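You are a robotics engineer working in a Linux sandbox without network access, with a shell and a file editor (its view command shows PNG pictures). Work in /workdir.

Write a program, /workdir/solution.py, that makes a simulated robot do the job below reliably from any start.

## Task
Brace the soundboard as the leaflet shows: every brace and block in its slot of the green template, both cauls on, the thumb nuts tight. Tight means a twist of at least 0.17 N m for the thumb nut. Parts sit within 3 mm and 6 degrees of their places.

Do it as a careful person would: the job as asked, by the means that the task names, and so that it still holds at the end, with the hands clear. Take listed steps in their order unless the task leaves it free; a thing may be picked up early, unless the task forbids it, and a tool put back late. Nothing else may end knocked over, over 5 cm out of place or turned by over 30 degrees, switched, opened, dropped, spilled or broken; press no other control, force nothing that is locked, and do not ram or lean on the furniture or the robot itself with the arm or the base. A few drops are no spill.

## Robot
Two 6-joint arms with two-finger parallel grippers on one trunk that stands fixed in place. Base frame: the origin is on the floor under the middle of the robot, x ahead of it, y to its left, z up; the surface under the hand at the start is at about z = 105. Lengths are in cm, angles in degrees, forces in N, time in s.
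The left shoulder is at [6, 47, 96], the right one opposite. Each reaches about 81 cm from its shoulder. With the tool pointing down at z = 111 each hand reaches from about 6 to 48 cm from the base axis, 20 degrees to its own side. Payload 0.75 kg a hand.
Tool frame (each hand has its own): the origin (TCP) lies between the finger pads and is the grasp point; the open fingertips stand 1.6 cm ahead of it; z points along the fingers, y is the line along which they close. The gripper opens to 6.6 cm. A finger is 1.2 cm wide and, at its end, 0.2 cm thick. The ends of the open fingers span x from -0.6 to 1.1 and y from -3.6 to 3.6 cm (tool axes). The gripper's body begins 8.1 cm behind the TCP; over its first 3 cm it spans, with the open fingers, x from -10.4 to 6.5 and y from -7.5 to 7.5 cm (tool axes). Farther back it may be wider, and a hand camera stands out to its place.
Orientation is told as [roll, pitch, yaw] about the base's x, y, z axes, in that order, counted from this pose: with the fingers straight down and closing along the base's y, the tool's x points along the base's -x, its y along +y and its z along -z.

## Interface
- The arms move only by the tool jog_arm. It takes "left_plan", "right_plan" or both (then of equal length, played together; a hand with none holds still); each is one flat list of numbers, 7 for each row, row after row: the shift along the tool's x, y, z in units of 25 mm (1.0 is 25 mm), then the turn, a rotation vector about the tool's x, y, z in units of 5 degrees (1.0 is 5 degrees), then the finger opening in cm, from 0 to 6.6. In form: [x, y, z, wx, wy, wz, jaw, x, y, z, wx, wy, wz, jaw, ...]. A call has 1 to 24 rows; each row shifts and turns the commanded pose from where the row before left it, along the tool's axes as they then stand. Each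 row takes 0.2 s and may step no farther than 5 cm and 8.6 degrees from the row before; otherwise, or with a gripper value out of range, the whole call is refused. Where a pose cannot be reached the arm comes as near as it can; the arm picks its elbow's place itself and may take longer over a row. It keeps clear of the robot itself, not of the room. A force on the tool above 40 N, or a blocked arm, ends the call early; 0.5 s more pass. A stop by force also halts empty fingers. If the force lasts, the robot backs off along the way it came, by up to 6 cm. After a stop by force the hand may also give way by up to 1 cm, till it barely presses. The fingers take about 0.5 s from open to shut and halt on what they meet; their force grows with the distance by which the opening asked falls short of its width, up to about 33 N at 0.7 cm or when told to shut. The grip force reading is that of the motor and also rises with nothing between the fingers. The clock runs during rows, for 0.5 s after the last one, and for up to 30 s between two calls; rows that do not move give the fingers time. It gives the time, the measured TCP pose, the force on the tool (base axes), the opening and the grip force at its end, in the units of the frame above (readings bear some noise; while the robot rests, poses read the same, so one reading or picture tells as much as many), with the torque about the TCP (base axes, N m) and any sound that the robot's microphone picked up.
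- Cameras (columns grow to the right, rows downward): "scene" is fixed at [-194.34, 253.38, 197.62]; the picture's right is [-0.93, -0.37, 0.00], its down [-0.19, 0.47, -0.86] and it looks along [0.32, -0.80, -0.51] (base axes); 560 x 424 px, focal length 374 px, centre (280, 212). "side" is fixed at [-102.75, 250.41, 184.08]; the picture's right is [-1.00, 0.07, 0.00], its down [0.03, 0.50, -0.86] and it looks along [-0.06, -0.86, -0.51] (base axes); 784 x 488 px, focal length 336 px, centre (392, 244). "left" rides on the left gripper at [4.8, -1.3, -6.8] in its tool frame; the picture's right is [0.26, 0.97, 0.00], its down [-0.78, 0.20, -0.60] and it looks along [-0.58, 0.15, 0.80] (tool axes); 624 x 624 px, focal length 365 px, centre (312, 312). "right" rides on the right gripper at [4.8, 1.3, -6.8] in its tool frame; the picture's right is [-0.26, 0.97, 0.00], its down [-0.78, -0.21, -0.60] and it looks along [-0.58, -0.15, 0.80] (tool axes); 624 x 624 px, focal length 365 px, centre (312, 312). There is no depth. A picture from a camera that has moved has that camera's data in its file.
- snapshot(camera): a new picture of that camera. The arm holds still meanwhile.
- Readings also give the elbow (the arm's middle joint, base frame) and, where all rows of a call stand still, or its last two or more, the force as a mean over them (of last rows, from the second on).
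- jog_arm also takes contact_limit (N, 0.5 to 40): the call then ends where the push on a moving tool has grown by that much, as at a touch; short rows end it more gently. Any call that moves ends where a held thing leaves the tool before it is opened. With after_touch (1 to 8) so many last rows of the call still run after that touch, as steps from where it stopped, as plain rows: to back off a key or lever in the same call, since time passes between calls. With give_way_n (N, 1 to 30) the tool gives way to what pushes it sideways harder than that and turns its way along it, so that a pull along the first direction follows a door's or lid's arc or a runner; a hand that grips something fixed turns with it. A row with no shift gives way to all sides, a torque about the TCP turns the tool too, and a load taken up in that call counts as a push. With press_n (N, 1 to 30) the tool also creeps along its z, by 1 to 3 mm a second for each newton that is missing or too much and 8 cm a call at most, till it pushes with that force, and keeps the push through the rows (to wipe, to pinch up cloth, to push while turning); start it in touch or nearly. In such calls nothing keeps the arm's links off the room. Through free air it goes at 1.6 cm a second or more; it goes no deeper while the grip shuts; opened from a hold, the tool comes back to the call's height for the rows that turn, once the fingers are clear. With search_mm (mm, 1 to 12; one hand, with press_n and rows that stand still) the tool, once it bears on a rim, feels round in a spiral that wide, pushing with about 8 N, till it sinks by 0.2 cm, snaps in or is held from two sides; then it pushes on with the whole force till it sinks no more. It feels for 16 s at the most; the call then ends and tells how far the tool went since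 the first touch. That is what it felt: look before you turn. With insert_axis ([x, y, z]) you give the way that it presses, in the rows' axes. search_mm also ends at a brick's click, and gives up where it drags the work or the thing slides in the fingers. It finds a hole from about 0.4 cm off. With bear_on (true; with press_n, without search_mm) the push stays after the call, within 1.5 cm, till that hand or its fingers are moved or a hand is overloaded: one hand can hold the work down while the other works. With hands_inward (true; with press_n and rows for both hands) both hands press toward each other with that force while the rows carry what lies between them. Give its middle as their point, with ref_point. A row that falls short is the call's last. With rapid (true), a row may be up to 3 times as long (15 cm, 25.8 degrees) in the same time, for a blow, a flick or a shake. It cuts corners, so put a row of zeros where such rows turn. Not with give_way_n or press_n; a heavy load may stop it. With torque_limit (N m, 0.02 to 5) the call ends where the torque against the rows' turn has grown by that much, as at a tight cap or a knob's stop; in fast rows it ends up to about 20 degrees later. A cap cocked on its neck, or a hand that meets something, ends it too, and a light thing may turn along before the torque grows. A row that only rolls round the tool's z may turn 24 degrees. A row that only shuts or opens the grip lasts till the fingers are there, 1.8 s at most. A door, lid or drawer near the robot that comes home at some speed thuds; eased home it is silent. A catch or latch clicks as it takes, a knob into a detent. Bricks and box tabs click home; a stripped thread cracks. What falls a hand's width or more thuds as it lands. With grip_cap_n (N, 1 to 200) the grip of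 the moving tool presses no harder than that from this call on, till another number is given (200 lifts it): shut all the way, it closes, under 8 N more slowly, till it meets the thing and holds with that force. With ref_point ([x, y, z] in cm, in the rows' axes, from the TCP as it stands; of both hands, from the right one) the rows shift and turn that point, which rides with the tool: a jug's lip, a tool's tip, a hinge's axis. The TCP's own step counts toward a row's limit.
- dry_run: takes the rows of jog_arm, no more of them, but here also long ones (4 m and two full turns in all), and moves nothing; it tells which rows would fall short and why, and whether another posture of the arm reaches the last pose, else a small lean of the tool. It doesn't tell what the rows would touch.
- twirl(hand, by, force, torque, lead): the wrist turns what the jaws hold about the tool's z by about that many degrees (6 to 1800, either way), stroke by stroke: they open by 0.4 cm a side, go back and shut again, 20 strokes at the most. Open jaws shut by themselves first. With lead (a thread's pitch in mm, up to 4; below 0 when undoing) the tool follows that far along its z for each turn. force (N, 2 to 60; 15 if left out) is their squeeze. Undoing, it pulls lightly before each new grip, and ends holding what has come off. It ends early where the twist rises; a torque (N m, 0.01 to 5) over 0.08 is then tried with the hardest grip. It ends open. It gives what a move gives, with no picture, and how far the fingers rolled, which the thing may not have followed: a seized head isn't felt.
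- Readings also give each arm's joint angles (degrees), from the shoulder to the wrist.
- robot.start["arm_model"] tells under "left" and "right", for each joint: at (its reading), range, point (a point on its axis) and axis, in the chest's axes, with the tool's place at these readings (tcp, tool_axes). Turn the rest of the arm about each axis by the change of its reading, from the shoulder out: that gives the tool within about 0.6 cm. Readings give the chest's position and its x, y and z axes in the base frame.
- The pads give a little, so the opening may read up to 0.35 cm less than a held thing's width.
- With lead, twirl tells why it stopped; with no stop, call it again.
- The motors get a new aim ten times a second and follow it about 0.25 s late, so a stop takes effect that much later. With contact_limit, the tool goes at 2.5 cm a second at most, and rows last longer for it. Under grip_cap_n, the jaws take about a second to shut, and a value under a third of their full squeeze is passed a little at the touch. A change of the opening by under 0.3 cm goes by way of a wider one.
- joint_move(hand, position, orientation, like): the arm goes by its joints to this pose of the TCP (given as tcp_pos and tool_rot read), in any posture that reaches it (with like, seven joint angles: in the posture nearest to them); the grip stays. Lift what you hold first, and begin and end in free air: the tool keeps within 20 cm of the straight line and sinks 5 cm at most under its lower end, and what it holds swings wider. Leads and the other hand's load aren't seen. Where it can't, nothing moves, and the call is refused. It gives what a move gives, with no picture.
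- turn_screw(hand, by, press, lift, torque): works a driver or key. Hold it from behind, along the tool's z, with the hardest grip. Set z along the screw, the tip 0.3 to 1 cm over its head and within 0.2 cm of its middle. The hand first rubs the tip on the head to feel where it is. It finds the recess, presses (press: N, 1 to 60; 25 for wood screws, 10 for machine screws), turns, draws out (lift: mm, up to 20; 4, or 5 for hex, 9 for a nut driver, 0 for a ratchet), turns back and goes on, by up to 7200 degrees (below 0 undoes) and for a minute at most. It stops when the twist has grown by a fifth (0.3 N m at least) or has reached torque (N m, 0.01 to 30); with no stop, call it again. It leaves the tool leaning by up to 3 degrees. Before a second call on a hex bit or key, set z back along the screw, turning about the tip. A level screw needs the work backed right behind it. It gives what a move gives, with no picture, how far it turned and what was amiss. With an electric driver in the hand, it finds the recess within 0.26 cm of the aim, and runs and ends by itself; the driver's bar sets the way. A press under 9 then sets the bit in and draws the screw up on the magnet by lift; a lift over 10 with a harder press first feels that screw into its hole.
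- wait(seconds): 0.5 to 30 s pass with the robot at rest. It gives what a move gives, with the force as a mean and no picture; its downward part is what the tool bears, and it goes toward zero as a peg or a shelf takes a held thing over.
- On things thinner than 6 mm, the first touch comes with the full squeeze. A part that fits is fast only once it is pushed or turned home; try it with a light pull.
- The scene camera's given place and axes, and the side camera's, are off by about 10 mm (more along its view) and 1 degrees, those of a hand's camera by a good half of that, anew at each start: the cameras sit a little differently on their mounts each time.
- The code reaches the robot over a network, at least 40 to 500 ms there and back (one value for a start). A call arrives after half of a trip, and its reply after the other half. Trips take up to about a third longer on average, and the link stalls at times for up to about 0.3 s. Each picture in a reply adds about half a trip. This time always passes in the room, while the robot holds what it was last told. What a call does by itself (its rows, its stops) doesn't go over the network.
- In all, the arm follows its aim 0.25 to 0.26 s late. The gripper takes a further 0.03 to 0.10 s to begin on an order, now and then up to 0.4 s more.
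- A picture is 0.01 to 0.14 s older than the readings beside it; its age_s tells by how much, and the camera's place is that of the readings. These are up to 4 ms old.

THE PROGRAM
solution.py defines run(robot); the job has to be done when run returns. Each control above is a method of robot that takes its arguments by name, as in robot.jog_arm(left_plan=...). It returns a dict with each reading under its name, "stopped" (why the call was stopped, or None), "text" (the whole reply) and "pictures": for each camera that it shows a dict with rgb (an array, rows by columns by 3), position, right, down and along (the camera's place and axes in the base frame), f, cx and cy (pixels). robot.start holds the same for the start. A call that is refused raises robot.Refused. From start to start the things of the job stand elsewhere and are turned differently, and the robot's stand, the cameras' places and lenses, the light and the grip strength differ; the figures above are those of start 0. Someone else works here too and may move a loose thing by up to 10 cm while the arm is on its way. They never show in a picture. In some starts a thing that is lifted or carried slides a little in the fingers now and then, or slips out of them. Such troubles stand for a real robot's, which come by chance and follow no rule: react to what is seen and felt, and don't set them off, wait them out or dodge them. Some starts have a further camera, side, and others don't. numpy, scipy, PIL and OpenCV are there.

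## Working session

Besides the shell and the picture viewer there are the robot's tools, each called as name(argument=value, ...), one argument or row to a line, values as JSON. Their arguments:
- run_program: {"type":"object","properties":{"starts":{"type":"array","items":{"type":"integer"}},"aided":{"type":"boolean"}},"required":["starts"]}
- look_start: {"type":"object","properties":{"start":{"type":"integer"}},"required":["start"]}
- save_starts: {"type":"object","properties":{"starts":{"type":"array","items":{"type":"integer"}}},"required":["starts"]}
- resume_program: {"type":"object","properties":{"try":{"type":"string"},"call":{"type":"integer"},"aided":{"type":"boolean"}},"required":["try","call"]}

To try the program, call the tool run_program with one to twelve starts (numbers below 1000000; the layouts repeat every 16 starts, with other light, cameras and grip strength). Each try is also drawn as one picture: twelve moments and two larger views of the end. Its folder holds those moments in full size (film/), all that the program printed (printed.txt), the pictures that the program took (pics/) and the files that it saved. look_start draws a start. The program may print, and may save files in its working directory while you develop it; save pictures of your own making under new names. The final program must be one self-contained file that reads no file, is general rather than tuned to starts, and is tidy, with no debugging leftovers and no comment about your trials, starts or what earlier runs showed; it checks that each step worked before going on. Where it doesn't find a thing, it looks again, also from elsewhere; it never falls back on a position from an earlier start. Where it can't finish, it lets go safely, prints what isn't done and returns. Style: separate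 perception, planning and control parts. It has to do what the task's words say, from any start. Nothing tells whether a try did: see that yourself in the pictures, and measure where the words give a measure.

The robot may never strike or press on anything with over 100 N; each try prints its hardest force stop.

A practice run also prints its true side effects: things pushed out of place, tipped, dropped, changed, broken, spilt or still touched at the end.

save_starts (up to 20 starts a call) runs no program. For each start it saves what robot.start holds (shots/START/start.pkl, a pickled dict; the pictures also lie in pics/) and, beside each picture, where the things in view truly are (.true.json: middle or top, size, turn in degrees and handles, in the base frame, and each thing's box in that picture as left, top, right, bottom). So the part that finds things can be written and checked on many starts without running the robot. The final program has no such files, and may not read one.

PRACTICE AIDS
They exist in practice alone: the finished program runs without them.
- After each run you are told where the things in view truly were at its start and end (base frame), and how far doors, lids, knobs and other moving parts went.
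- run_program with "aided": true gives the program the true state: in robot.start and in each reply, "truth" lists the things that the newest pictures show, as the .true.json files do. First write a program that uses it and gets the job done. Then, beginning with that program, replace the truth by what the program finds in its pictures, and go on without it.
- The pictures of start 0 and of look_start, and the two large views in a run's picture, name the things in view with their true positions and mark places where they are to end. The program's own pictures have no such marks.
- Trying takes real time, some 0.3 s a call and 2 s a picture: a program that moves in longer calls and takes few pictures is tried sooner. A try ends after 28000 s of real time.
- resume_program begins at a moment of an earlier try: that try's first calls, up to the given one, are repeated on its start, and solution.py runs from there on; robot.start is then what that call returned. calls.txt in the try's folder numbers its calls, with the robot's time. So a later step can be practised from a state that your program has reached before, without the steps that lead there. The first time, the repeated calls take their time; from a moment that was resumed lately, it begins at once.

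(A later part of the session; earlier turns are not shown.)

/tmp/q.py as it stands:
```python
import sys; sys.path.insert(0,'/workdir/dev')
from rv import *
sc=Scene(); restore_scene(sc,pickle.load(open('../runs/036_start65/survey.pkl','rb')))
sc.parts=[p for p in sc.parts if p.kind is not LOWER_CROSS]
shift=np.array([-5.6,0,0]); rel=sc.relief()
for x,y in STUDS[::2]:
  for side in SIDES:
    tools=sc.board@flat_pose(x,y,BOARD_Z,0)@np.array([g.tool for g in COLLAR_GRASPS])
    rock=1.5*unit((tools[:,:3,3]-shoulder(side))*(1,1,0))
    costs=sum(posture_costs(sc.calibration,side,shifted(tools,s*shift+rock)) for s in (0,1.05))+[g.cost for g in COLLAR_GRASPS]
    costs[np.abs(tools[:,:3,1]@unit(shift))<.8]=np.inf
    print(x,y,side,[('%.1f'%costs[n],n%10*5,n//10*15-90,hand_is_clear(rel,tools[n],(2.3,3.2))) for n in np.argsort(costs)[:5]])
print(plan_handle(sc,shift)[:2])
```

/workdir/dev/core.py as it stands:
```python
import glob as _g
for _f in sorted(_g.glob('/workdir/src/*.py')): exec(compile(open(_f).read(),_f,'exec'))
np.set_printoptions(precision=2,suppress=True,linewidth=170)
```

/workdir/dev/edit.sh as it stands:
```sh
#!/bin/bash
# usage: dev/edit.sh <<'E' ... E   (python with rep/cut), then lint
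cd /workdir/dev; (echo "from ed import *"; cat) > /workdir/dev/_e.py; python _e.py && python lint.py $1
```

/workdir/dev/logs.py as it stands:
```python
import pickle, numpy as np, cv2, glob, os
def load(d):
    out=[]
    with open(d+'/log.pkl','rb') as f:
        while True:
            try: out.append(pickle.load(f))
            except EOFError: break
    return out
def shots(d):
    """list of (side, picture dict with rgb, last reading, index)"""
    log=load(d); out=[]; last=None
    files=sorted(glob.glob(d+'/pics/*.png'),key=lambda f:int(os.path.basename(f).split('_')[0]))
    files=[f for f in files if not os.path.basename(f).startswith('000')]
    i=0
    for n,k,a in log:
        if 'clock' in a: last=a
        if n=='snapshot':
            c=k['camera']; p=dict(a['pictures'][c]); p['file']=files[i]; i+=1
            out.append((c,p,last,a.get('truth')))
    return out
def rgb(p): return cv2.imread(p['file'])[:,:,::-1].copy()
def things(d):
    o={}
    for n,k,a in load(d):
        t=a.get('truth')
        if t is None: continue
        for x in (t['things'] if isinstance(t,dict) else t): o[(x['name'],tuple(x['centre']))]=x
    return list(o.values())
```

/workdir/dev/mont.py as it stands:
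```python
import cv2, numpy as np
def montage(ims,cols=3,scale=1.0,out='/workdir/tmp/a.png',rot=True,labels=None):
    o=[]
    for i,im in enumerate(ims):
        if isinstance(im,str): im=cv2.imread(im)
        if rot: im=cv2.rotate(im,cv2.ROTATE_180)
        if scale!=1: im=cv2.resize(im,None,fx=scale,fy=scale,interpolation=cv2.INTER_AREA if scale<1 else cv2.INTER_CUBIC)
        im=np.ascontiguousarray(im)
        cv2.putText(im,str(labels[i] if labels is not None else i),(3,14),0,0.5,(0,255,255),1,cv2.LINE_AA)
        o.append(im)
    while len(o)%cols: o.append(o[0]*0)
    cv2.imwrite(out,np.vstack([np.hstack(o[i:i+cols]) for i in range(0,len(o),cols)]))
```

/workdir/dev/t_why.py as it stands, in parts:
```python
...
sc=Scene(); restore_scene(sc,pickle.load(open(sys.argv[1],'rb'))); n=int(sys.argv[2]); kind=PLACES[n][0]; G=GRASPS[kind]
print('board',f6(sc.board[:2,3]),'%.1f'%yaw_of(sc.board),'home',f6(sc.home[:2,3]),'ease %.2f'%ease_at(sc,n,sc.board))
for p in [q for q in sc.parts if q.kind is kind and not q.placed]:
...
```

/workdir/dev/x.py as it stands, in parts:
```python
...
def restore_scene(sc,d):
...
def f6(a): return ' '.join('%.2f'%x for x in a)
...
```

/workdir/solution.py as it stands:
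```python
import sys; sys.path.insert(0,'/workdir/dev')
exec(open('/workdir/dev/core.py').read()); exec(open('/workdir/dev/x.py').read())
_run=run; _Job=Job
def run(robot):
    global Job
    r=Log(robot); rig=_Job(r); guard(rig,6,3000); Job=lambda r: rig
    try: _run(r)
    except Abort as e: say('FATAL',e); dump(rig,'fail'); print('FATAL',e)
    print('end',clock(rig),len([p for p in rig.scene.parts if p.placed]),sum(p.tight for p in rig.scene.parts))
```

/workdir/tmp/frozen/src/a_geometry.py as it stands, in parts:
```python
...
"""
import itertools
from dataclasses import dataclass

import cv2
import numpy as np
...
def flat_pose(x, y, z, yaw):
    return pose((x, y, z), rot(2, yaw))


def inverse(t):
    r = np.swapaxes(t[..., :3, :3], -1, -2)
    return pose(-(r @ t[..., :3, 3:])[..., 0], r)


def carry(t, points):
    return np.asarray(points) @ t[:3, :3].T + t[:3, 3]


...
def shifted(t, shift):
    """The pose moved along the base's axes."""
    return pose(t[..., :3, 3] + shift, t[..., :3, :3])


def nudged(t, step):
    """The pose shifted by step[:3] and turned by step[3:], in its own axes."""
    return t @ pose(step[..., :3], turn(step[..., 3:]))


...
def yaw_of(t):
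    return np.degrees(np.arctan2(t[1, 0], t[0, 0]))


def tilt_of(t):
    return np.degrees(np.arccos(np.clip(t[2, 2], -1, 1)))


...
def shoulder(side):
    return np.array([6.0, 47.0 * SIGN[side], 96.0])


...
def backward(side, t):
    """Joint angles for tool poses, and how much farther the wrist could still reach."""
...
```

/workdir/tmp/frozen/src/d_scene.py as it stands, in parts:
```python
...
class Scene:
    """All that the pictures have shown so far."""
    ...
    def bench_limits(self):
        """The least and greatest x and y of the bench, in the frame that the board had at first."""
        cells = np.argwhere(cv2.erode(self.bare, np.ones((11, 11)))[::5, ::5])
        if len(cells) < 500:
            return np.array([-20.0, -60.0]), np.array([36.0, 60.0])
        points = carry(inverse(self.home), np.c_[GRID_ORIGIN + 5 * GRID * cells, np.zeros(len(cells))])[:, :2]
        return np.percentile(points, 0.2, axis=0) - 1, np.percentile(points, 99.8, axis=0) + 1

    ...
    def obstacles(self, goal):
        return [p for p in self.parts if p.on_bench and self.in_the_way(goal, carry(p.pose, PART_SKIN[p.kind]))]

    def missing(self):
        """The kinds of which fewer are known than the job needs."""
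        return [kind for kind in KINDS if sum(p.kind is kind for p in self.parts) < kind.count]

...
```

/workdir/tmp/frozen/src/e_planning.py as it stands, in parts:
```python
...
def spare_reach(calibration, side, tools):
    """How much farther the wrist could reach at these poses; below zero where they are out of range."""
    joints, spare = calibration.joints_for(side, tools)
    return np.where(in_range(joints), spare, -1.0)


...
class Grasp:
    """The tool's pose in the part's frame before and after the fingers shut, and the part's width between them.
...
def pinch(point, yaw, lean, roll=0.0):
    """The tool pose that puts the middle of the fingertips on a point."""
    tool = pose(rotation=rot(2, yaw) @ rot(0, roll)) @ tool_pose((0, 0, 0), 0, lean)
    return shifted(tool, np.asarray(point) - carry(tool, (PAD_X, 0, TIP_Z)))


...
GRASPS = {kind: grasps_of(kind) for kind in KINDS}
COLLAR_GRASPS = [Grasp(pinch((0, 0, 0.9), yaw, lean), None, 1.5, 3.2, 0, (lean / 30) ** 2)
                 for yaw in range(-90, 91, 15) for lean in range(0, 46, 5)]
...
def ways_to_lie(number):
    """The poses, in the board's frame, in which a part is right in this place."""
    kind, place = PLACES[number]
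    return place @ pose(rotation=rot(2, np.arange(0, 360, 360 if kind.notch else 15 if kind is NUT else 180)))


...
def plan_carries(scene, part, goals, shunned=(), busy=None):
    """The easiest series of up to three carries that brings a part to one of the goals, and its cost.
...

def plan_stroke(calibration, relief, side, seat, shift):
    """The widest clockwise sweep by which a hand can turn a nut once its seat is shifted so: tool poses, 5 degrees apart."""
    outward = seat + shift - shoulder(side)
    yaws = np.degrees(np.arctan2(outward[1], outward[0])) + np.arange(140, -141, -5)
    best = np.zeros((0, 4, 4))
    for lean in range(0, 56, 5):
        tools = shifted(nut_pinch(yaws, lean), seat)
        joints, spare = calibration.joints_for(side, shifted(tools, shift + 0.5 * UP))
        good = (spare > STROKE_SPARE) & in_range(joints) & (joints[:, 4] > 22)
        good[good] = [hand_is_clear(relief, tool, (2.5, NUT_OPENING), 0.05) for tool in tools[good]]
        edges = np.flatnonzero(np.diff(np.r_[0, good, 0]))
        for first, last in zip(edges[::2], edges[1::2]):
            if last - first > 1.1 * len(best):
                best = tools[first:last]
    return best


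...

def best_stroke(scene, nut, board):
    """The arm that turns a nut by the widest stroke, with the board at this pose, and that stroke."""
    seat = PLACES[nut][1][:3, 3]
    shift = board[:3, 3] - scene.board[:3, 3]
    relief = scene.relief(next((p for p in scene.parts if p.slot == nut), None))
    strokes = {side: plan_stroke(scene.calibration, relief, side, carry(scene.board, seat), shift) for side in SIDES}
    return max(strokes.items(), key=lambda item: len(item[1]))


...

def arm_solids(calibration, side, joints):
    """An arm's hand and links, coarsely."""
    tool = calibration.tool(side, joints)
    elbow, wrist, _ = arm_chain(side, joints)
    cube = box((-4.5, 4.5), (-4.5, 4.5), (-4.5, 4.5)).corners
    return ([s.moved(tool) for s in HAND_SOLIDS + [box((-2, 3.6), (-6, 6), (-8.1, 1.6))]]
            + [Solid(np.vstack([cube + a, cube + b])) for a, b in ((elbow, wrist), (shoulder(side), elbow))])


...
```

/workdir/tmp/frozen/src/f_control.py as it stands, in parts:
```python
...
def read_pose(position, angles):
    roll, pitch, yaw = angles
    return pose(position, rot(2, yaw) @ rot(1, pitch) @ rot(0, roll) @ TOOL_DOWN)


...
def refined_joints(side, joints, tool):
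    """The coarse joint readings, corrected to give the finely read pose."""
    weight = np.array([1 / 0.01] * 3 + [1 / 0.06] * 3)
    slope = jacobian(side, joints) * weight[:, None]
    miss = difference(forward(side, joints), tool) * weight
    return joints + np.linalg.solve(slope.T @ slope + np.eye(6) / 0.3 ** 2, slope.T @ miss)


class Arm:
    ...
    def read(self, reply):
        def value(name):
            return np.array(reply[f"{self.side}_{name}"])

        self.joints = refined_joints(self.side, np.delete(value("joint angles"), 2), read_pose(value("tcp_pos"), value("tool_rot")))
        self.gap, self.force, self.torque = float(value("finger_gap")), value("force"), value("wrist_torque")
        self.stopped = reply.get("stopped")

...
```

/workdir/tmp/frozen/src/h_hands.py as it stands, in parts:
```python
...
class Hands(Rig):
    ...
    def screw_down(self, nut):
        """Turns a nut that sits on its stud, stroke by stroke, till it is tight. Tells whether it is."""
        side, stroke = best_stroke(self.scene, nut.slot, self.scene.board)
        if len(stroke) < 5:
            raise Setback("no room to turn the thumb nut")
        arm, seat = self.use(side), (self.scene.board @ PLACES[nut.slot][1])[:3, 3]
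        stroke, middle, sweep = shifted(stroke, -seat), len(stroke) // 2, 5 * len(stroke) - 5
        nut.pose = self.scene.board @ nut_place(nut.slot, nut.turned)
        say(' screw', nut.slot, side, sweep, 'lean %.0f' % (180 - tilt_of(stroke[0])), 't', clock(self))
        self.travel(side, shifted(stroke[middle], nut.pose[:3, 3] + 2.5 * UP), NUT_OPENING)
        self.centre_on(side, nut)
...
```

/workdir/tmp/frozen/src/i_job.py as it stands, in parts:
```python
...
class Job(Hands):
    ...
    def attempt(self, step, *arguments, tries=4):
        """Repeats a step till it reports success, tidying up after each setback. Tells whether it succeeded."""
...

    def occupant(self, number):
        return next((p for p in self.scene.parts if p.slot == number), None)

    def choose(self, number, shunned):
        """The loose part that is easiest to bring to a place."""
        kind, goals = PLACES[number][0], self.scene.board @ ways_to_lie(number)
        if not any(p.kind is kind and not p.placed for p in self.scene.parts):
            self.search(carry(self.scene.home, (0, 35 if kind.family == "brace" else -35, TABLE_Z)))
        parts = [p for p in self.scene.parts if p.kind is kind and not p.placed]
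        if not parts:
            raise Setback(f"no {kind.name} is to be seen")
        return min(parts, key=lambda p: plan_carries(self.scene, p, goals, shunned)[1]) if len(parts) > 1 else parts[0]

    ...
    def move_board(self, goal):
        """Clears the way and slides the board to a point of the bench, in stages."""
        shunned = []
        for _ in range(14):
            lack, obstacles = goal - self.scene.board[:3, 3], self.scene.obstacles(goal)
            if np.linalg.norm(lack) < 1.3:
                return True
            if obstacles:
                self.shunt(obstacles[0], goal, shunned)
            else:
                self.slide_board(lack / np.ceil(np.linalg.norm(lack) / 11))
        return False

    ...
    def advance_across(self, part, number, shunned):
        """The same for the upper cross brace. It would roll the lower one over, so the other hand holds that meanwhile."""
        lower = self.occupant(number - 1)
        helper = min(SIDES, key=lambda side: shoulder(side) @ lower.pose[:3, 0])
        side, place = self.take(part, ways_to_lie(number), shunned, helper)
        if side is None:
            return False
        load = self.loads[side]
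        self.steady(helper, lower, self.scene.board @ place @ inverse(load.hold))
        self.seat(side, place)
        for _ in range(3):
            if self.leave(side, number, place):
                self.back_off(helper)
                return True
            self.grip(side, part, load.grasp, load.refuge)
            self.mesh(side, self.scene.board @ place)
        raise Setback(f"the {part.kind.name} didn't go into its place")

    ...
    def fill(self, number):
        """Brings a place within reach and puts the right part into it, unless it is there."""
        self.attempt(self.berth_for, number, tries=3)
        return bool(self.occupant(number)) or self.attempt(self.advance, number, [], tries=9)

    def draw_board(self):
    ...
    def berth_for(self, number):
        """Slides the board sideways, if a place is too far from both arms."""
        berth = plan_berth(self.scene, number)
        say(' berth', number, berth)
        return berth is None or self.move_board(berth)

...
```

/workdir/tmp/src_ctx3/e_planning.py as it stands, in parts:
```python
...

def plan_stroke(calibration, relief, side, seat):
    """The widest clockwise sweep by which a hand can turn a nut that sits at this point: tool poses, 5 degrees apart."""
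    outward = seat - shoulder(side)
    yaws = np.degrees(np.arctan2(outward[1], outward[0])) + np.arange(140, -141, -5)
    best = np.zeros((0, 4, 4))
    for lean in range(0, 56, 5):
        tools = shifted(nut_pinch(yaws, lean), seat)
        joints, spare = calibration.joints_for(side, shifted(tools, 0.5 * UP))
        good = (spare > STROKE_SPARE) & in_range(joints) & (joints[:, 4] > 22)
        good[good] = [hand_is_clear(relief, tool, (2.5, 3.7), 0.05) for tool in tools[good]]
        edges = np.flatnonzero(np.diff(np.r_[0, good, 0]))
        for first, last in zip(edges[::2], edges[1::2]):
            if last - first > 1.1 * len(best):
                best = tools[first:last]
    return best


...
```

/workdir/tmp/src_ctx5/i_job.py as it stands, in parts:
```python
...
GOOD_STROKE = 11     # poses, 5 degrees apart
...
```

```bash
cd /workdir; cp -r src tmp/src_ctx9; dev/edit.sh <<'E'
rep('a','''import itertools
from dataclasses import dataclass
''','''import itertools
from copy import copy
from dataclasses import dataclass, replace
''')
rep('d','''    def missing(self):''','''    def imagined(self, board):
        """The scene as it would be with the board slid to this pose and its way cleared."""
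        scene, step, gone = copy(self), board @ inverse(self.board), self.obstacles(board[:3, 3])
        scene.calibration = copy(self.calibration)
        scene.calibration.board_guess = step @ self.calibration.board_guess
        scene.parts = [p if p.on_bench else replace(p, pose=step @ p.pose) for p in self.parts if p not in gone]
        return scene

    def loose(self, kind):
        return [p for p in self.parts if p.kind is kind and not p.placed]

    def occupant(self, number):
        return next((p for p in self.parts if p.slot == number), None)

    def missing(self):''')
rep('e','''Grasp(pinch((0, 0, 0.9), yaw, lean), None''','''Grasp(pinch((0, 0, 0.86 + 0.5 * np.sin(np.radians(lean))), yaw, lean), None''')
cut('e','def best_stroke(','def arm_solids(','''def best_stroke(scene, number):
    """The arm that turns the nut in a place by the widest stroke, and that stroke."""
    seat, relief = carry(scene.board, PLACES[number][1][:3, 3]), scene.relief(scene.occupant(number))
    return max(((side, plan_stroke(scene.calibration, relief, side, seat)) for side in SIDES), key=lambda option: len(option[1]))


def can_fill(scene, number):
    """Whether a part can be brought to a place, as far as is known."""
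    parts, goals = scene.loose(PLACES[number][0]), scene.board @ ways_to_lie(number)
    return bool(scene.occupant(number)) or not parts or any(plan_carries(scene, p, goals)[0] for p in parts)


def ease_at(scene, number):
    """How well an arm can work at a place; from 1 up, well enough."""
    kind = PLACES[number][0]
    if kind is NUT:
        ease = len(best_stroke(scene, number)[1]) / GOOD_STROKE
    else:
        holds = np.array([g.held for g in GRASPS[kind] if not g.slant and tilt_of(g.held) > 129])
        tools = scene.board @ ways_to_lie(number)[:, None] @ holds
        ease = max(spare_reach(scene.calibration, side, tools).max() for side in SIDES) / (WORKING_SPARE + 0.3)
    return ease if ease > 0.4 and can_fill(scene, number) else 0


def plan_berth(scene, number):
    """The point to which the board has to be slid sideways for an arm to fill a place; None if it can stay."""
    best = ease_at(scene, number), None
    if best[0] >= 1:
        return None
    low, high = scene.bench_limits()
    berths = []
    for distance in np.r_[-60:0:3, 3:61:3]:
        board = shifted(scene.board, distance * scene.home[:3, 1])
        sideways = carry(inverse(scene.home) @ board, BOARD_SOLID.corners)[:, 1]
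        if sideways.min() > low[1] + 3 and sideways.max() < high[1] - 1:
            berths.append((abs(distance) + 12 * len(scene.obstacles(board[:3, 3])), board))
    for _, board in sorted(berths, key=lambda berth: berth[0]):
        best = max(best, (ease_at(scene.imagined(board), number), board[:3, 3]), key=lambda option: option[0])
        if best[0] > 1.2:
            break
    return best[1]


''')
rep('e','''def plan_stroke(calibration, relief, side, seat, shift):
    """The widest clockwise sweep by which a hand can turn a nut once its seat is shifted so: tool poses, 5 degrees apart."""
    outward = seat + shift - shoulder(side)''','''def plan_stroke(calibration, relief, side, seat):
    """The widest clockwise sweep by which a hand can turn a nut on this seat: tool poses, 5 degrees apart."""
    outward = seat - shoulder(side)''')
rep('e','shifted(tools, shift + 0.5 * UP)','shifted(tools, 0.5 * UP)')
rep('h','best_stroke(self.scene, nut.slot, self.scene.board)','best_stroke(self.scene, nut.slot)')
rep('i','''    def occupant(self, number):
        return next((p for p in self.scene.parts if p.slot == number), None)

''','')
rep('i','''        if not any(p.kind is kind and not p.placed for p in self.scene.parts):''','''        if not self.scene.loose(kind):''')
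rep('i','''        parts = [p for p in self.scene.parts if p.kind is kind and not p.placed]''','''        parts = self.scene.loose(kind)''')
rep('i','''        return berth is None or self.move_board(berth)''','''        return berth is None or (self.move_board(berth) and can_fill(self.scene, number))''')
rep('i','''        self.attempt(self.berth_for, number, tries=3)
        return bool(self.occupant(number)) or self.attempt(self.advance, number, [], tries=9)
''','''        shunned = []
        for _ in range(2):
            self.attempt(self.berth_for, number, tries=3)
            if self.occupant(number) or self.attempt(self.advance, number, shunned, tries=6):
                return True
        return False
''')
import re
s=open('/workdir/src/i_job.py').read().replace('self.occupant','self.scene.occupant'); open('/workdir/src/i_job.py','w').write(s)
E
grep -n "occupant" dev/*.py | head; sed -i 's/ease_at(sc,n,sc.board)/ease_at(sc,n)/' dev/t_why.py; cat >> dev/t_why.py <<'E'
t=time.time(); print('berth',plan_berth(sc,n),'%.1fs'%(time.time()-t))
E
cd dev; for a in "../runs/036_start65/fail.pkl 5" "../runs/036_start72/fail.pkl 14" "../tmp/mock7/fail.pkl 14"; do python t_why.py $a | sed -n '1p;$p'; done; python /tmp/q.py | sed 's/np.int64//g' | sed -n '1p;5,6p'
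```

```text
ok
dev/_e.py:19:    def occupant(self, number):
dev/_e.py:26:    seat, relief = carry(scene.board, PLACES[number][1][:3, 3]), scene.relief(scene.occupant(number))
dev/_e.py:33:    return bool(scene.occupant(number)) or not parts or any(plan_carries(scene, p, goals)[0] for p in parts)
dev/_e.py:75:rep('i','''    def occupant(self, number):
dev/_e.py:83:        return bool(self.occupant(number)) or self.attempt(self.advance, number, [], tries=9)
dev/_e.py:87:            if self.occupant(number) or self.attempt(self.advance, number, shunned, tries=6):
dev/_e.py:92:s=open('/workdir/src/i_job.py').read().replace('self.occupant','self.scene.occupant'); open('/workdir/src/i_job.py','w').write(s)
board 60.51 7.06 -9.1 home 65.35 7.21 ease 0.00
berth [60.53 10.06  0.  ] 0.9s
board 43.39 6.46 -0.8 home 49.68 7.38 ease 0.00
berth [43.39  9.46  0.  ] 0.6s
board 49.42 1.39 0.0 home 54.97 2.51 ease 0.00
berth [49.42  4.39  0.  ] 0.5s
-13.8 -2.0 left [('1.3', (20), (-60), np.True_), ('1.3', (25), (-60), np.True_), ('1.6', (20), (-75), np.True_), ('1.6', (25), (-75), np.True_), ('1.6', (30), (-60), np.True_)]
('left', array([[  1. ,  -0. ,   0. , -13.8],
       [  0. ,   1. ,   0. ,  -2. ],
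```

```bash
cd /workdir; m() { OMP_NUM_THREADS=1 timeout 560 python dev/mock.py "$@" 2>&1 | tail -1 | cut -c1-260; }; (m 1) & (m 7; m 8); wait; grep -h "berth.*\[\|SETB" tmp/mock[178]/notes.txt | cut -c1-100; python dev/lint.py
```

```text
mock 7 88s real clock 1939 unplaced [] nuts [2202, 2199, 2200, 2201] board [-3.6 -0.3] []
mock 1 127s real clock 2406 unplaced [] nuts [2201, 2202, 2201, 2201] board [-2.3 -0.5] []
mock 8 74s real clock 1726 unplaced [] nuts [2201, 2199, 2201, 2202] board [-2.8  0.3] []
 berth 9 [59.5  38.55  0.  ]
 berth 18 [ 59.08 -18.97   0.  ]
 berth 16 [49.2   9.03  0.  ]
 berth 18 [49.07  2.41  0.  ]
ok
```

run_program(
  starts=[65,72,70,67],
  aided=true,
)

```text
start 65: the program ran to its end; ended at 1212 s after 794 calls; force stops 0; side effects: none; picture: runs/037_start65/film.png
truly, at the start (base frame, cm): lower cross brace middle [45.7, 27.1, 80.8], turned 87.0 degrees; upper cross brace middle [73.7, 35.7, 80.8], turned -6.0 degrees; long tone bar middle [79.4, 56.4, 80.6], turned -169.0 degrees; short tone bar middle [75.0, 43.7, 80.6], turned 21.0 degrees; shoulder bar middle [56.6, 45.1, 80.8], turned 10.0 degrees; short brace middle [50.5, -46.9, 80.6], turned -62.0 degrees; finger brace middle [51.9, 49.4, 80.6], turned -4.0 degrees; short brace middle [61.5, 51.5, 80.6], turned -69.0 degrees; short brace middle [62.9, -29.5, 80.6], turned -16.0 degrees; neck block middle [62.5, -43.0, 83.0], turned 109.0 degrees; tail block middle [52.7, -34.9, 83.2], turned -85.0 degrees; walnut caul middle [65.6, -19.4, 80.7], turned 0.0 degrees; walnut caul middle [64.1, -24.8, 80.7], turned 4.0 degrees; thumb nut middle [75.7, -41.5, 80.7], turned 153.0 degrees; thumb nut middle [79.4, -31.8, 80.7], turned -173.0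 degrees
truly, at the end (base frame, cm): lower cross brace middle [57.3, 7.4, 83.1], turned -45.0 degrees; upper cross brace middle [61.2, 6.7, 83.1], turned -135.0 degrees; long tone bar middle [58.3, 15.8, 82.9], turned 159.0 degrees; short tone bar middle [61.8, 19.4, 82.9], turned -21.0 degrees; shoulder bar middle [59.6, -7.2, 83.1], turned 0.0 degrees; finger brace middle [66.1, 5.1, 82.9], turned 135.0 degrees; finger brace middle [47.6, 10.1, 83.3], turned -105.0 degrees; short brace middle [62.9, -29.5, 80.6], turned -16.0 degrees; neck block middle [62.5, -43.0, 83.0], turned 109.0 degrees; tail block middle [52.7, -34.9, 83.2], turned -85.0 degrees; walnut caul middle [65.6, -19.4, 80.7], turned 0.0 degrees; walnut caul middle [64.1, -24.8, 80.7], turned 4.0 degrees; thumb nut middle [75.7, -41.5, 80.7], turned 153.0 degrees; thumb nut middle [79.4, -31.8, 80.7], turned -173.0 degrees; bracing board middle [59.7, 6.6, 83.3], turned -90.0 degrees; leaflet middle [92.9, 7.0, 93.3], turned -90.0 degrees
FATAL too many setbacks
end 1211.4 6 0

start 72: the program ran to its end; ended at 858 s after 576 calls; force stops 0; side effects: none; picture: runs/037_start72/film.png
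truly, at the start (base frame, cm): lower cross brace middle [53.7, 33.2, 80.8], turned 6.0 degrees; upper cross brace middle [66.5, 57.6, 80.8], turned 166.0 degrees; long tone bar middle [38.5, 60.5, 80.6], turned 44.0 degrees; short tone bar middle [50.1, 49.0, 80.6], turned -11.0 degrees; shoulder bar middle [46.0, 44.7, 80.8], turned -3.0 degrees; finger brace middle [33.6, 47.6, 80.6], turned -74.0 degrees; short brace middle [63.8, 42.4, 80.6], turned -61.0 degrees; short brace middle [69.0, -36.4, 80.6], turned -160.0 degrees; finger brace middle [52.4, 41.2, 80.6], turned -2.0 degrees; short brace middle [75.0, 37.5, 80.6], turned -84.0 degrees; short brace middle [77.6, -34.8, 80.6], turned 161.0 degrees; neck block middle [51.2, -35.2, 83.0], turned -99.0 degrees; tail block middle [35.4, -30.4, 83.2], turned 50.0 degrees; walnut caul middle [50.0, -18.6, 80.7], turned -1.0 degrees; walnut caul middle [61.3, -26.0, 80.7], turned 10.0 degrees; thumb nut middle [30.5, -19.7, 80.7], turned 75.0 degrees
truly, at the end (base frame, cm): lower cross brace middle [41.9, 7.4, 83.1], turned -45.0 degrees; upper cross brace middle [48.3, 0.3, 84.3], turned -175.0 degrees; long tone bar middle [38.5, 60.5, 80.6], turned 44.0 degrees; short tone bar middle [50.1, 49.0, 80.6], turned -11.0 degrees; shoulder bar middle [46.0, 44.7, 80.8], turned -3.0 degrees; short brace middle [63.8, 42.4, 80.6], turned -61.0 degrees; short brace middle [69.0, -36.4, 80.6], turned -160.0 degrees; short brace middle [75.0, 37.5, 80.6], turned -84.0 degrees; short brace middle [77.6, -34.8, 80.6], turned 161.0 degrees; neck block middle [51.2, -35.2, 83.0], turned -99.0 degrees; tail block middle [35.4, -30.4, 83.2], turned 50.0 degrees; walnut caul middle [50.0, -18.6, 80.7], turned -1.0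 degrees; walnut caul middle [61.3, -26.0, 80.7], turned 10.0 degrees; thumb nut middle [32.4, -40.5, 80.7], turned 92.0 degrees; bracing board middle [44.3, 6.6, 83.3], turned -90.0 degrees
FATAL too many setbacks
end 857.9 1 0

start 70: the program ran to its end; ended at 1867 s after 1100 calls; force stops 0; side effects: none; picture: runs/037_start70/film.png
truly, at the start (base frame, cm): lower cross brace middle [65.9, 34.0, 80.8], turned 172.0 degrees; upper cross brace middle [53.3, 39.4, 80.8], turned -1.0 degrees; long tone bar middle [53.8, 51.3, 80.6], turned -14.0 degrees; short tone bar middle [78.7, 44.9, 80.6], turned -123.0 degrees; shoulder bar middle [48.4, 43.5, 80.8], turned 3.0 degrees; finger brace middle [62.9, 59.8, 80.6], turned -14.0 degrees; short brace middle [69.9, 54.5, 80.6], turned -135.0 degrees; short brace middle [54.0, -49.0, 80.6], turned 161.0 degrees; finger brace middle [47.2, 58.6, 80.6], turned 146.0 degrees; short brace middle [37.7, 55.3, 80.6], turned -40.0 degrees; short brace middle [51.7, -42.2, 80.6], turned 133.0 degrees; neck block middle [38.1, -39.2, 83.0], turned 155.0 degrees; tail block middle [73.6, -48.1, 83.2], turned -161.0 degrees; walnut caul middle [54.2, -19.2, 80.7], turned -2.0 degrees; walnut caul middle [55.2, -24.3, 80.7], turned 1.0 degrees; thumb nut middle [49.5, -33.1, 80.7], turned 28.0 degrees
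truly, at the end (base frame, cm): lower cross brace middle [49.1, 7.4, 83.1], turned -46.0 degrees; upper cross brace middle [53.0, 6.5, 83.1], turned -137.0 degrees; long tone bar middle [50.2, 15.8, 82.9], turned -22.0 degrees; short tone bar middle [53.8, 19.2, 82.9], turned 158.0 degrees; shoulder bar middle [51.0, -7.2, 83.1], turned -1.0 degrees; finger brace middle [57.8, 4.8, 82.9], turned -46.0 degrees; short brace middle [46.2, -3.9, 82.9], turned 88.0 degrees; short brace middle [56.1, -4.2, 82.9], turned -91.0 degrees; finger brace middle [45.0, 5.1, 82.9], turned 44.0 degrees; short brace middle [60.7, 8.9, 82.9], turned -46.0 degrees; short brace middle [42.3, 9.4, 82.9], turned -136.0 degrees; neck block middle [51.0, -11.3, 85.3], turned 89.0 degrees; tail block middle [51.8, 24.8, 85.5], turned -91.0 degrees; walnut caul middle [51.0, -7.2, 84.6], turned -1.0 degrees; walnut caul middle [51.3, 4.9, 84.6], turned -2.0 degrees; thumb nut middle [37.3, -6.8, 86.0], turned 16.0 degrees
The soundboard is braced.
end 1866.8 19 4

start 67: the program ran to its end; ended at 1955 s after 919 calls; force stops 0; side effects: none; picture: runs/037_start67/film.png
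truly, at the start (base frame, cm): lower cross brace middle [48.0, 20.3, 80.8], turned -3.0 degrees; upper cross brace middle [47.4, 24.8, 80.8], turned -1.0 degrees; long tone bar middle [62.3, 39.7, 80.6], turned 174.0 degrees; short tone bar middle [72.4, 29.3, 80.6], turned -57.0 degrees; shoulder bar middle [48.7, 40.1, 80.8], turned -90.0 degrees; finger brace middle [41.6, 29.9, 80.6], turned -161.0 degrees; short brace middle [40.5, 37.7, 80.6], turned -155.0 degrees; short brace middle [42.7, -52.8, 80.6], turned -12.0 degrees; finger brace middle [33.6, 40.9, 80.6], turned -36.0 degrees; short brace middle [31.4, 20.6, 80.6], turned 88.0 degrees; short brace middle [72.1, -36.7, 80.6], turned -44.0 degrees; neck block middle [32.5, -47.1, 83.0], turned 73.0 degrees; tail block middle [65.4, -49.1, 83.2], turned 148.0 degrees; walnut caul middle [51.3, -36.5, 80.7], turned 2.0 degrees; walnut caul middle [49.5, -40.8, 80.7], turned 0.0 degrees; thumb nut middle [42.2, -56.9, 80.7], turned 122.0 degrees
truly, at the end (base frame, cm): lower cross brace middle [45.5, -7.6, 83.1], turned -44.0 degrees; upper cross brace middle [49.4, -8.2, 83.1], turned -134.0 degrees; long tone bar middle [46.3, 0.9, 82.9], turned 160.0 degrees; short tone bar middle [49.7, 4.5, 82.9], turned -20.0 degrees; shoulder bar middle [48.0, -22.0, 83.1], turned -179.0 degrees; finger brace middle [54.2, -9.7, 82.9], turned -44.0 degrees; short brace middle [57.0, -5.5, 82.9], turned -44.0 degrees; short brace middle [38.6, -5.8, 82.9], turned 46.0 degrees; finger brace middle [41.5, -9.9, 82.9], turned -134.0 degrees; short brace middle [43.0, -18.9, 82.9], turned 91.0 degrees; neck block middle [48.1, -26.1, 85.3], turned 91.0 degrees; tail block middle [47.5, 10.0, 85.5], turned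 -89.0 degrees; walnut caul middle [48.0, -22.0, 84.6], turned 1.0 degrees; walnut caul middle [47.8, -9.8, 84.6], turned 1.0 degrees; thumb nut middle [34.1, -10.1, 86.0], turned 158.0 degrees; thumb nut middle [61.9, -21.8, 86.0], turned 111.0 degrees
The soundboard is braced.
end 1954.4 19 4
```

```bash
cd /workdir; for r in 65 72 70 67; do echo == $r; grep -n "SETBACK\|FATAL\|SURPRISE\|berth.*\[" runs/037_start$r/notes.txt | cut -c1-160; done; grep -v "pic \| board " runs/037_start72/notes.txt | sed -n 22,110p | cut -c1-170
```

```text
== 65
296:SETBACK Lost("the finger brace isn't where it was") 523.2 
515:SETBACK Setback('no finger brace is to be seen') 797.1 
560:SETBACK Setback('no finger brace is to be seen') 867.5 
599:SETBACK Setback('no finger brace is to be seen') 924.4 
653:SETBACK Setback('no finger brace is to be seen') 991.7 
726:SETBACK Setback('no finger brace is to be seen') 1075.3 
837:SETBACK Setback('no finger brace is to be seen') 1211.4 
839:FATAL too many setbacks
== 72
117:SETBACK Setback('stopped in row 5 (right hand): the held thing left the tool; the commanded pose is now the measured one') 220.3 
216:SETBACK Setback('no upper cross brace is to be seen') 403.3 
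267:SETBACK Setback('no upper cross brace is to be seen') 491.2 
318:SETBACK Setback('no upper cross brace is to be seen') 572.8 
369:SETBACK Setback('no upper cross brace is to be seen') 660.0 
421:SETBACK Setback('no upper cross brace is to be seen') 753.4 
475:SETBACK Setback('no upper cross brace is to be seen') 857.9 
477:FATAL too many setbacks
== 70
749: berth 18 [49.49  1.31  0.  ]
== 67
518:SETBACK Lost("the thumb nut isn't where it was") 1036.2 
643:SETBACK Setback('stopped in row 18 (right hand): the held thing left the tool; the commanded pose is now the measured one') 1404.3 
736:SETBACK Lost("the thumb nut isn't where it was") 1685.0 
   work35 0.04 -0.06 -0.04 -0.10 -0.06 0.17 [-2.6  1.8  6.5] T 82.3/0
   relaxed -0.01 -0.00 0.01
   opened -0.05 0.04 0.01
  inplace 1 0.04 0.00 -0.00 -0.30 0.10 0.21 rise 0.03 doubt 0.06 a 0.99
  confirm 0.03 TRUE foot 82.3 tilt 0
DUMP p0 call 79 clock 115.9
 berth 1 None
  votes 2.00
 carry upper cross brace 66.22 57.44 80.80 l(u4 l15)>r(u4 l15) t 121.2
  track ('-0.05 -0.03 0.02', '0.08 0.00 0.04', '0.98')
  pick miss 0.01 -0.01 0.06 gap 0.79 after 0.01 -0.04 0.08
  hold [-0.04 -0.01 0.02 0.14 0.02 0.02 | 0.95] [-0.07 0.00 0.05 0.15 0.32 -0.06 | 0.93]
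   work7 0.06 0.18 0.02 0.39 -0.19 -0.07 [ 0.1 -1.2 10.2] T 82.7/0
   relaxed -0.01 -0.00 0.00
   opened -0.14 -0.05 -0.04
  track ('0.01 0.03 0.01', '0.03 0.01 0.05', '0.98')
  votes 2.00
 carry upper cross brace 40.82 -3.70 83.50 r(u4 l15) t 150.8
  track ('-0.04 0.02 0.01', '0.08 0.00 0.04', '0.97')
  pick miss -0.05 0.05 -0.06 gap 0.77 after -0.04 0.04 0.01
 steady left (u-12 l35) t 162.4
  pick miss -0.05 -0.05 -0.01 gap 0.79 after -0.01 -0.04 0.00
  steadied [0.2 0.5 1.4] [42.0, 7.4, 83.1] y-45 t0 [82.3, 83.9]
  hold [0.00 -0.01 0.04 0.02 -0.24 0.30 | 0.16] [0.33 0.01 0.14 -0.24 -7.61 0.02 | 0.13]
   work7 -0.27 4.11 -0.09 -0.24 -0.35 -6.84 [ -2.4 -11.9   8.1] T 83.4/5
   hover -0.29 3.77 -0.28
   hover -0.26 3.69 -0.40
   hover -0.26 3.62 -0.39
   sway (0.25, 0.3, 0) 0.6
   work35 -0.34 3.20 1.65 -0.48 0.23 -5.90 [-2.1 -9.7  9.2] T 83.3/7
   hover -0.14 3.11 -0.40
   hover -0.01 3.01 -0.14
   hover -0.11 2.89 -0.22
   sway (0.25, 0.3, 0) 0.1
   work35 -0.17 2.57 1.58 -0.91 -0.34 -5.35 [ -3.2 -11.2   8.8] T 83.2/8
   hover -0.17 2.54 -0.31
   hover -0.13 2.49 -0.37
   hover -0.11 2.34 -0.14
   sway (0.25, 0.3, 0) 0.6
   work35 -0.30 2.12 1.59 -0.88 0.27 -4.69 [ 1.2 -6.1  5.7] T 83.0/9
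STOP right stopped in row 5 (right hand): the held thing left the tool; the commanded pose is now the measured one
SETBACK Setback('stopped in row 5 (right hand): the held thing left the tool; the commanded pose is now the measured one') 220.3 
DUMP s1 call 134 clock 220.3
closer ['upper cross brace'] 67.14 57.26 80.00 18.00 5.00
closer ['upper cross brace'] 57.52 33.44 80.00 17.51 5.00
closer ['upper cross brace'] 55.30 -36.60 80.00 5.00 5.00
closer ['upper cross brace'] 82.40 30.20 80.00 5.00 5.00
closer ['upper cross brace'] 63.66 4.05 80.70 6.05 5.00
closer ['upper cross brace'] 63.30 -1.17 80.70 5.89 5.00
closer ['upper cross brace'] 79.29 33.98 80.00 16.42 9.80
closer ['upper cross brace'] 80.30 -50.98 80.00 8.53 7.13
closer ['upper cross brace'] 62.40 -13.10 80.00 5.66 5.00
closer ['upper cross brace'] 55.34 -35.86 80.00 5.00 5.00
closer ['upper cross brace'] 82.47 30.23 80.00 5.00 5.00
closer ['upper cross brace'] 55.34 -35.86 80.00 5.00 5.00
closer ['upper cross brace'] 63.74 3.98 80.70 6.03 5.00
closer ['upper cross brace'] 63.27 -1.04 80.70 5.78 5.00
closer ['upper cross brace'] 80.07 -50.94 80.00 8.52 6.02
closer ['upper cross brace'] 80.81 37.70 80.00 18.00 11.42
closer ['upper cross brace'] 62.40 -13.10 80.00 5.66 5.00
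closer ['upper cross brace'] 55.34 -35.86 80.00 5.00 5.00
closer ['upper cross brace'] 82.47 30.23 80.00 5.00 5.00
SETBACK Setback('no upper cross brace is to be seen') 403.3 
DUMP s2 call 258 clock 403.3
closer ['upper cross brace'] 55.34 -35.86 80.00 5.00 5.00
closer ['upper cross brace'] 63.64 4.05 80.70 6.00 5.00
closer ['upper cross brace'] 63.37 -1.29 80.70 5.98 5.00
closer ['upper cross brace'] 80.11 36.88 80.00 18.00 10.93
closer ['upper cross brace'] 80.07 -50.94 80.00 8.52 6.02
closer ['upper cross brace'] 62.40 -13.10 80.00 5.66 5.00
closer ['upper cross brace'] 62.57 -7.49 80.70 5.00 5.00
closer ['upper cross brace'] 55.34 -35.66 80.00 5.08 5.00
closer ['upper cross brace'] 80.40 30.20 80.00 5.00 5.00
SETBACK Setback('no upper cross brace is to be seen') 491.2 
DUMP s3 call 319 clock 491.2
closer ['upper cross brace'] 55.34 -35.66 80.00 5.08 5.00
closer ['upper cross brace'] 62.40 -13.10 80.00 5.00 5.00
closer ['upper cross brace'] 63.68 4.15 80.70 6.02 5.00
closer ['upper cross brace'] 63.29 -1.20 80.70 5.78 5.00
closer ['upper cross brace'] 79.56 34.36 80.00 15.98 10.32
closer ['upper cross brace'] 80.01 -50.89 80.00 8.41 6.06
closer ['upper cross brace'] 62.40 -13.10 80.00 5.66 5.00
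closer ['upper cross brace'] 62.60 -7.55 80.70 5.00 5.00
closer ['upper cross brace'] 55.33 -35.85 80.00 5.00 5.00
SETBACK Setback('no upper cross brace is to be seen') 572.8 
DUMP s4 call 378 clock 572.8
closer ['upper cross brace'] 62.40 -13.10 80.00 5.66 5.00
closer ['upper cross brace'] 55.32 -36.13 80.00 5.00 5.00
closer ['upper cross brace'] 63.67 4.17 80.70 6.05 5.00
```

```bash
cd /workdir; cat > dev/t_ev.py <<'E'
"""t_ev.py RUN name lo hi: calls with hand state and the truth of a part"""
import sys; sys.path.insert(0,'/workdir/dev')
from logs import *
import glob,numpy as np
L=load(glob.glob('../runs/'+sys.argv[1])[0]); name=sys.argv[2]; last=None
for i in range(int(sys.argv[3]),int(sys.argv[4])):
    n,k,r=L[i]; s='left' if 'left_plan' in k or k.get('hand')=='left' or k.get('camera')=='left' else 'right'
    t=' '.join('%s y%d t%d f%s'%(x['centre'],x['yaw'],x['tilt'],x['foot_top_z']) for x in r.get('truth') or [] if name in x['name'] and (len(sys.argv)<6 or x['centre'][2]>81))
    print(i,n[:4],s[0],*([r['clock'],r[s+'_tcp_pos'],r[s+'_finger_gap'],'n%d'%(len(k.get(s+'_plan',[]))//7)] if 'clock' in r else []),t if t!=last else '',(r.get('stopped') or '')[:40],r.get('sound') or ''); last=t
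E
cd dev; python t_ev.py '037*72' 'upper' 96 120 | cut -c1-170; sed -n 270,300p ../runs/037_start65/notes.txt | cut -c1-150; ls ../runs/037_start72/pics | sed -n 40,52p
```

```text
96 jog_ l 147.5 [30.69, 40.15, 112.04] 2.11 n17 [41.2, -3.6, 83.5] y165 t0 f[82.7, 84.3]  
97 jog_ r 150.8 [45.4, -10.69, 103.27] 6.61 n13   
98 snap r   
99 jog_ r 154.2 [36.1, -1.45, 88.03] 2.12 n12   
100 snap r   
101 jog_ r 155.4 [36.29, -1.51, 87.32] 2.12 n1   
102 jog_ r 156.6 [36.32, -1.49, 85.58] 2.12 n3   
103 jog_ r 157.6 [36.32, -1.5, 85.5] 0.77 n1 [41.1, -3.7, 83.5] y165 t0 f[82.7, 84.3]  
104 jog_ r 158.8 [36.28, -1.53, 86.8] 0.77 n3 [41.1, -3.7, 84.8] y166 t1 f[83.9, 85.6]  
105 jog_ r 162.4 [30.52, -40.41, 112.22] 0.77 n15 [34.0, -40.2, 108.8] y-180 t25 f[102.7, 114.9]  
106 jog_ l 165.5 [32.84, 15.33, 87.62] 2.11 n12 [33.8, -40.2, 108.8] y-180 t25 f[102.7, 114.9]  
107 snap l   
108 jog_ l 166.6 [32.88, 15.38, 86.84] 2.11 n1   
109 jog_ l 167.8 [32.59, 15.28, 85.02] 2.11 n3   
110 jog_ l 168.6 [32.66, 15.49, 84.92] 2.11 n1   
111 jog_ l 169.4 [32.52, 15.54, 84.81] 2.11 n1   
112 jog_ l 170.4 [32.51, 15.57, 84.78] 0.79 n1 [33.8, -40.2, 108.8] y-180 t25 f[102.7, 115.0]  
113 jog_ l 171.2 [32.51, 15.58, 84.78] 0.79 n1   
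114 jog_ r 175.2 [44.51, 1.99, 87.66] 1.42 n17 [49.4, 2.3, 85.6] y-167 t4 f[84.6, 86.6]  
115 join r 176.1 [45.61, 1.14, 87.52] 1.19 n0 [50.3, 1.8, 85.5] y-162 t2 f[84.5, 86.5]  
116 snap r [50.4, 1.7, 85.5] y-161 t2 f[84.5, 86.5]  
117 jog_ r 177.3 [45.11, 0.78, 87.07] 1.2 n1 [49.8, 1.5, 85.1] y-161 t2 f[84.2, 86.0]  
118 jog_ r 179.3 [44.88, 1.01, 86.54] 1.24 n7 [49.6, 1.6, 84.8] y-162 t5 f[83.4, 86.1]  
119 jog_ r 180.9 [44.68, 2.07, 86.73] 1.43 n5 [49.5, 2.3, 84.8] y-167 t6 f[83.7, 86.0]  
  pic 286
  inplace 1 -0.04 -0.00 0.06 -0.34 0.52 0.28 rise 0.09 doubt 0.08 a 1.00
  confirm 0.09 TRUE foot 82.3 tilt 0
DUMP p5 call 286 clock 484.7
 berth 6 None
  board None None
  pic 288
 carry finger brace 52.39 49.19 80.65 l(u0 l5)>r(u0 l40) t 489.2
  board None None
  pic 290
  track ('-0.01 -0.01 0.01', '0.01 0.01 0.17', '1.00')
  pick miss -0.03 0.03 0.03 gap 0.7 after 0.01 0.03 0.06
  board 0.02 -0.00 0.00 0.07 0.03 -0.04 
  pic 297
  hold [0.01 0.01 -0.02 0.17 0.29 -0.13 | 0.86] [-0.01 0.01 -0.06 0.55 0.93 -0.17 | 0.86]
   work7 0.03 0.04 -0.01 -0.36 -0.53 -0.17 [-1.9  3.   8.7] T 82.7/0
   relaxed -0.01 -0.00 -0.01
   opened 0.01 -0.00 0.00
  board -0.01 -0.02 -0.02 0.07 0.04 0.02 
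  pic 304
  track ('0.00 -0.05 0.04', '0.02 0.01 0.32', '0.93')
 carry finger brace 48.05 9.98 83.35 r(u0 l40) t 515.4
  board -0.05 0.05 0.02 0.26 0.20 -0.00 
  pic 306
  track ('0.03 0.04 0.05', '0.02 0.01 0.22', '0.75')
  pick miss 0.37 0.18 0.31 gap 2.03 after 0.37 0.18 0.31
SETBACK Lost("the finger brace isn't where it was") 523.2 
DUMP s1 call 312 clock 523.2
  board 0.06 -0.04 -0.08 0.00 -0.06 0.01 
  pic 318
  board -0.01 0.03 -0.05 0.03 0.06 0.02 
050_left.png
053_left.json
053_left.png
072_left.json
072_left.png
075_left.json
075_left.png
077_left.json
077_left.png
084_left.json
084_left.png
097_left.json
097_left.png
```

```bash
cd /workdir/dev; cat > /tmp/q.py <<'E'
import sys; sys.path.insert(0,'/workdir/dev')
from rv import *
d='../runs/037_start72'; L=load(d); sc=Scene(); restore_scene(sc,pickle.load(open(d+'/s1.pkl','rb'))); sc0=Scene(); restore_scene(sc0,pickle.load(open(d+'/p0.pkl','rb')))
c=sc0.calibration
def tool(i,s='right'):
    r=L[i][2]; return c.tool(s,refined_joints(s,np.delete(r[s+'_joint angles'],2),read_pose(r[s+'_tcp_pos'],r[s+'_tool_rot'])))
def part(i):
    t=[x for x in L[i][2]['truth'] if 'upper' in x['name']][0]; return np.array(t['centre']),t
for i in (103,104,105,113,114):
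    print(i,f6(carry(inverse(tool(i)),part(i)[0])),'tool lean %.1f'%(180-tilt_of(tool(i))),part(i)[1]['tilt'])
hold=inverse(tool(103))@flat_pose(*part(103)[0][:2],82.7,165.3)
rows=np.reshape(L[114][1]['right_plan'],(-1,7)); r=L[113][2]; T=read_pose(r['right_tcp_pos'],r['right_tool_rot'])
stud=carry(sc0.board,(13.8,-2,86.5)); print('stud',f6(stud))
for w in rows:
    T=nudged(T,w[:6]*(2.5,2.5,2.5,5,5,5)); P=c.tool('right',backward('right',T)[0])@hold
    pts=carry(P,np.linspace((-12.75,0,0),(12.75,0,0),52)); k=np.linalg.norm(pts[:,:2]-stud[:2],axis=1).argmin()
    print(f6(T[:3,3]),'yaw %.0f tilt %.0f'%(yaw_of(P),tilt_of(P)),'nearest to stud',f6(pts[k]-stud))
E
python /tmp/q.py
```

```text
103 -4.29 0.06 2.83 tool lean 14.9 0
104 -4.36 0.05 2.83 tool lean 14.7 1
105 -4.46 -0.07 2.75 tool lean 9.7 25
113 -4.47 -0.03 2.71 tool lean 10.1 25
114 -3.82 -2.09 2.86 tool lean 14.1 4
stud 57.72 5.02 86.50
33.43 -38.43 110.70 yaw -177 tilt 23 nearest to stud -9.47 -42.35 15.17
35.80 -36.19 109.04 yaw -174 tilt 21 nearest to stud -6.91 -39.38 13.94
37.99 -33.71 107.38 yaw -171 tilt 19 nearest to stud -4.60 -36.15 12.73
39.96 -31.02 105.72 yaw -168 tilt 18 nearest to stud -2.54 -32.69 11.52
41.68 -28.14 104.07 yaw -165 tilt 16 nearest to stud -0.78 -29.03 10.33
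42.80 -25.87 102.84 yaw -163 tilt 15 nearest to stud 0.33 -26.17 9.44
44.05 -22.72 101.19 yaw -160 tilt 13 nearest to stud 1.52 -22.23 8.26
44.99 -19.46 99.56 yaw -157 tilt 12 nearest to stud 2.35 -18.17 7.09
45.50 -16.96 98.34 yaw -154 tilt 10 nearest to stud 2.73 -15.07 6.22
45.89 -13.58 96.71 yaw -151 tilt 9 nearest to stud 2.91 -10.90 5.07
45.96 -10.19 95.10 yaw -148 tilt 7 nearest to stud 2.70 -6.72 3.93
45.69 -6.81 93.49 yaw -145 tilt 5 nearest to stud 1.69 -2.84 2.85
45.27 -4.31 92.29 yaw -143 tilt 4 nearest to stud 0.19 -0.38 2.07
44.42 -1.05 90.70 yaw -140 tilt 3 nearest to stud -2.19 2.60 0.98
43.26 2.10 89.11 yaw -137 tilt 1 nearest to stud -4.84 5.33 -0.19
42.18 4.37 87.93 yaw -134 tilt 1 nearest to stud -7.25 6.93 -1.13
42.18 4.37 87.93 yaw -134 tilt 1 nearest to stud -7.25 6.93 -1.13
```

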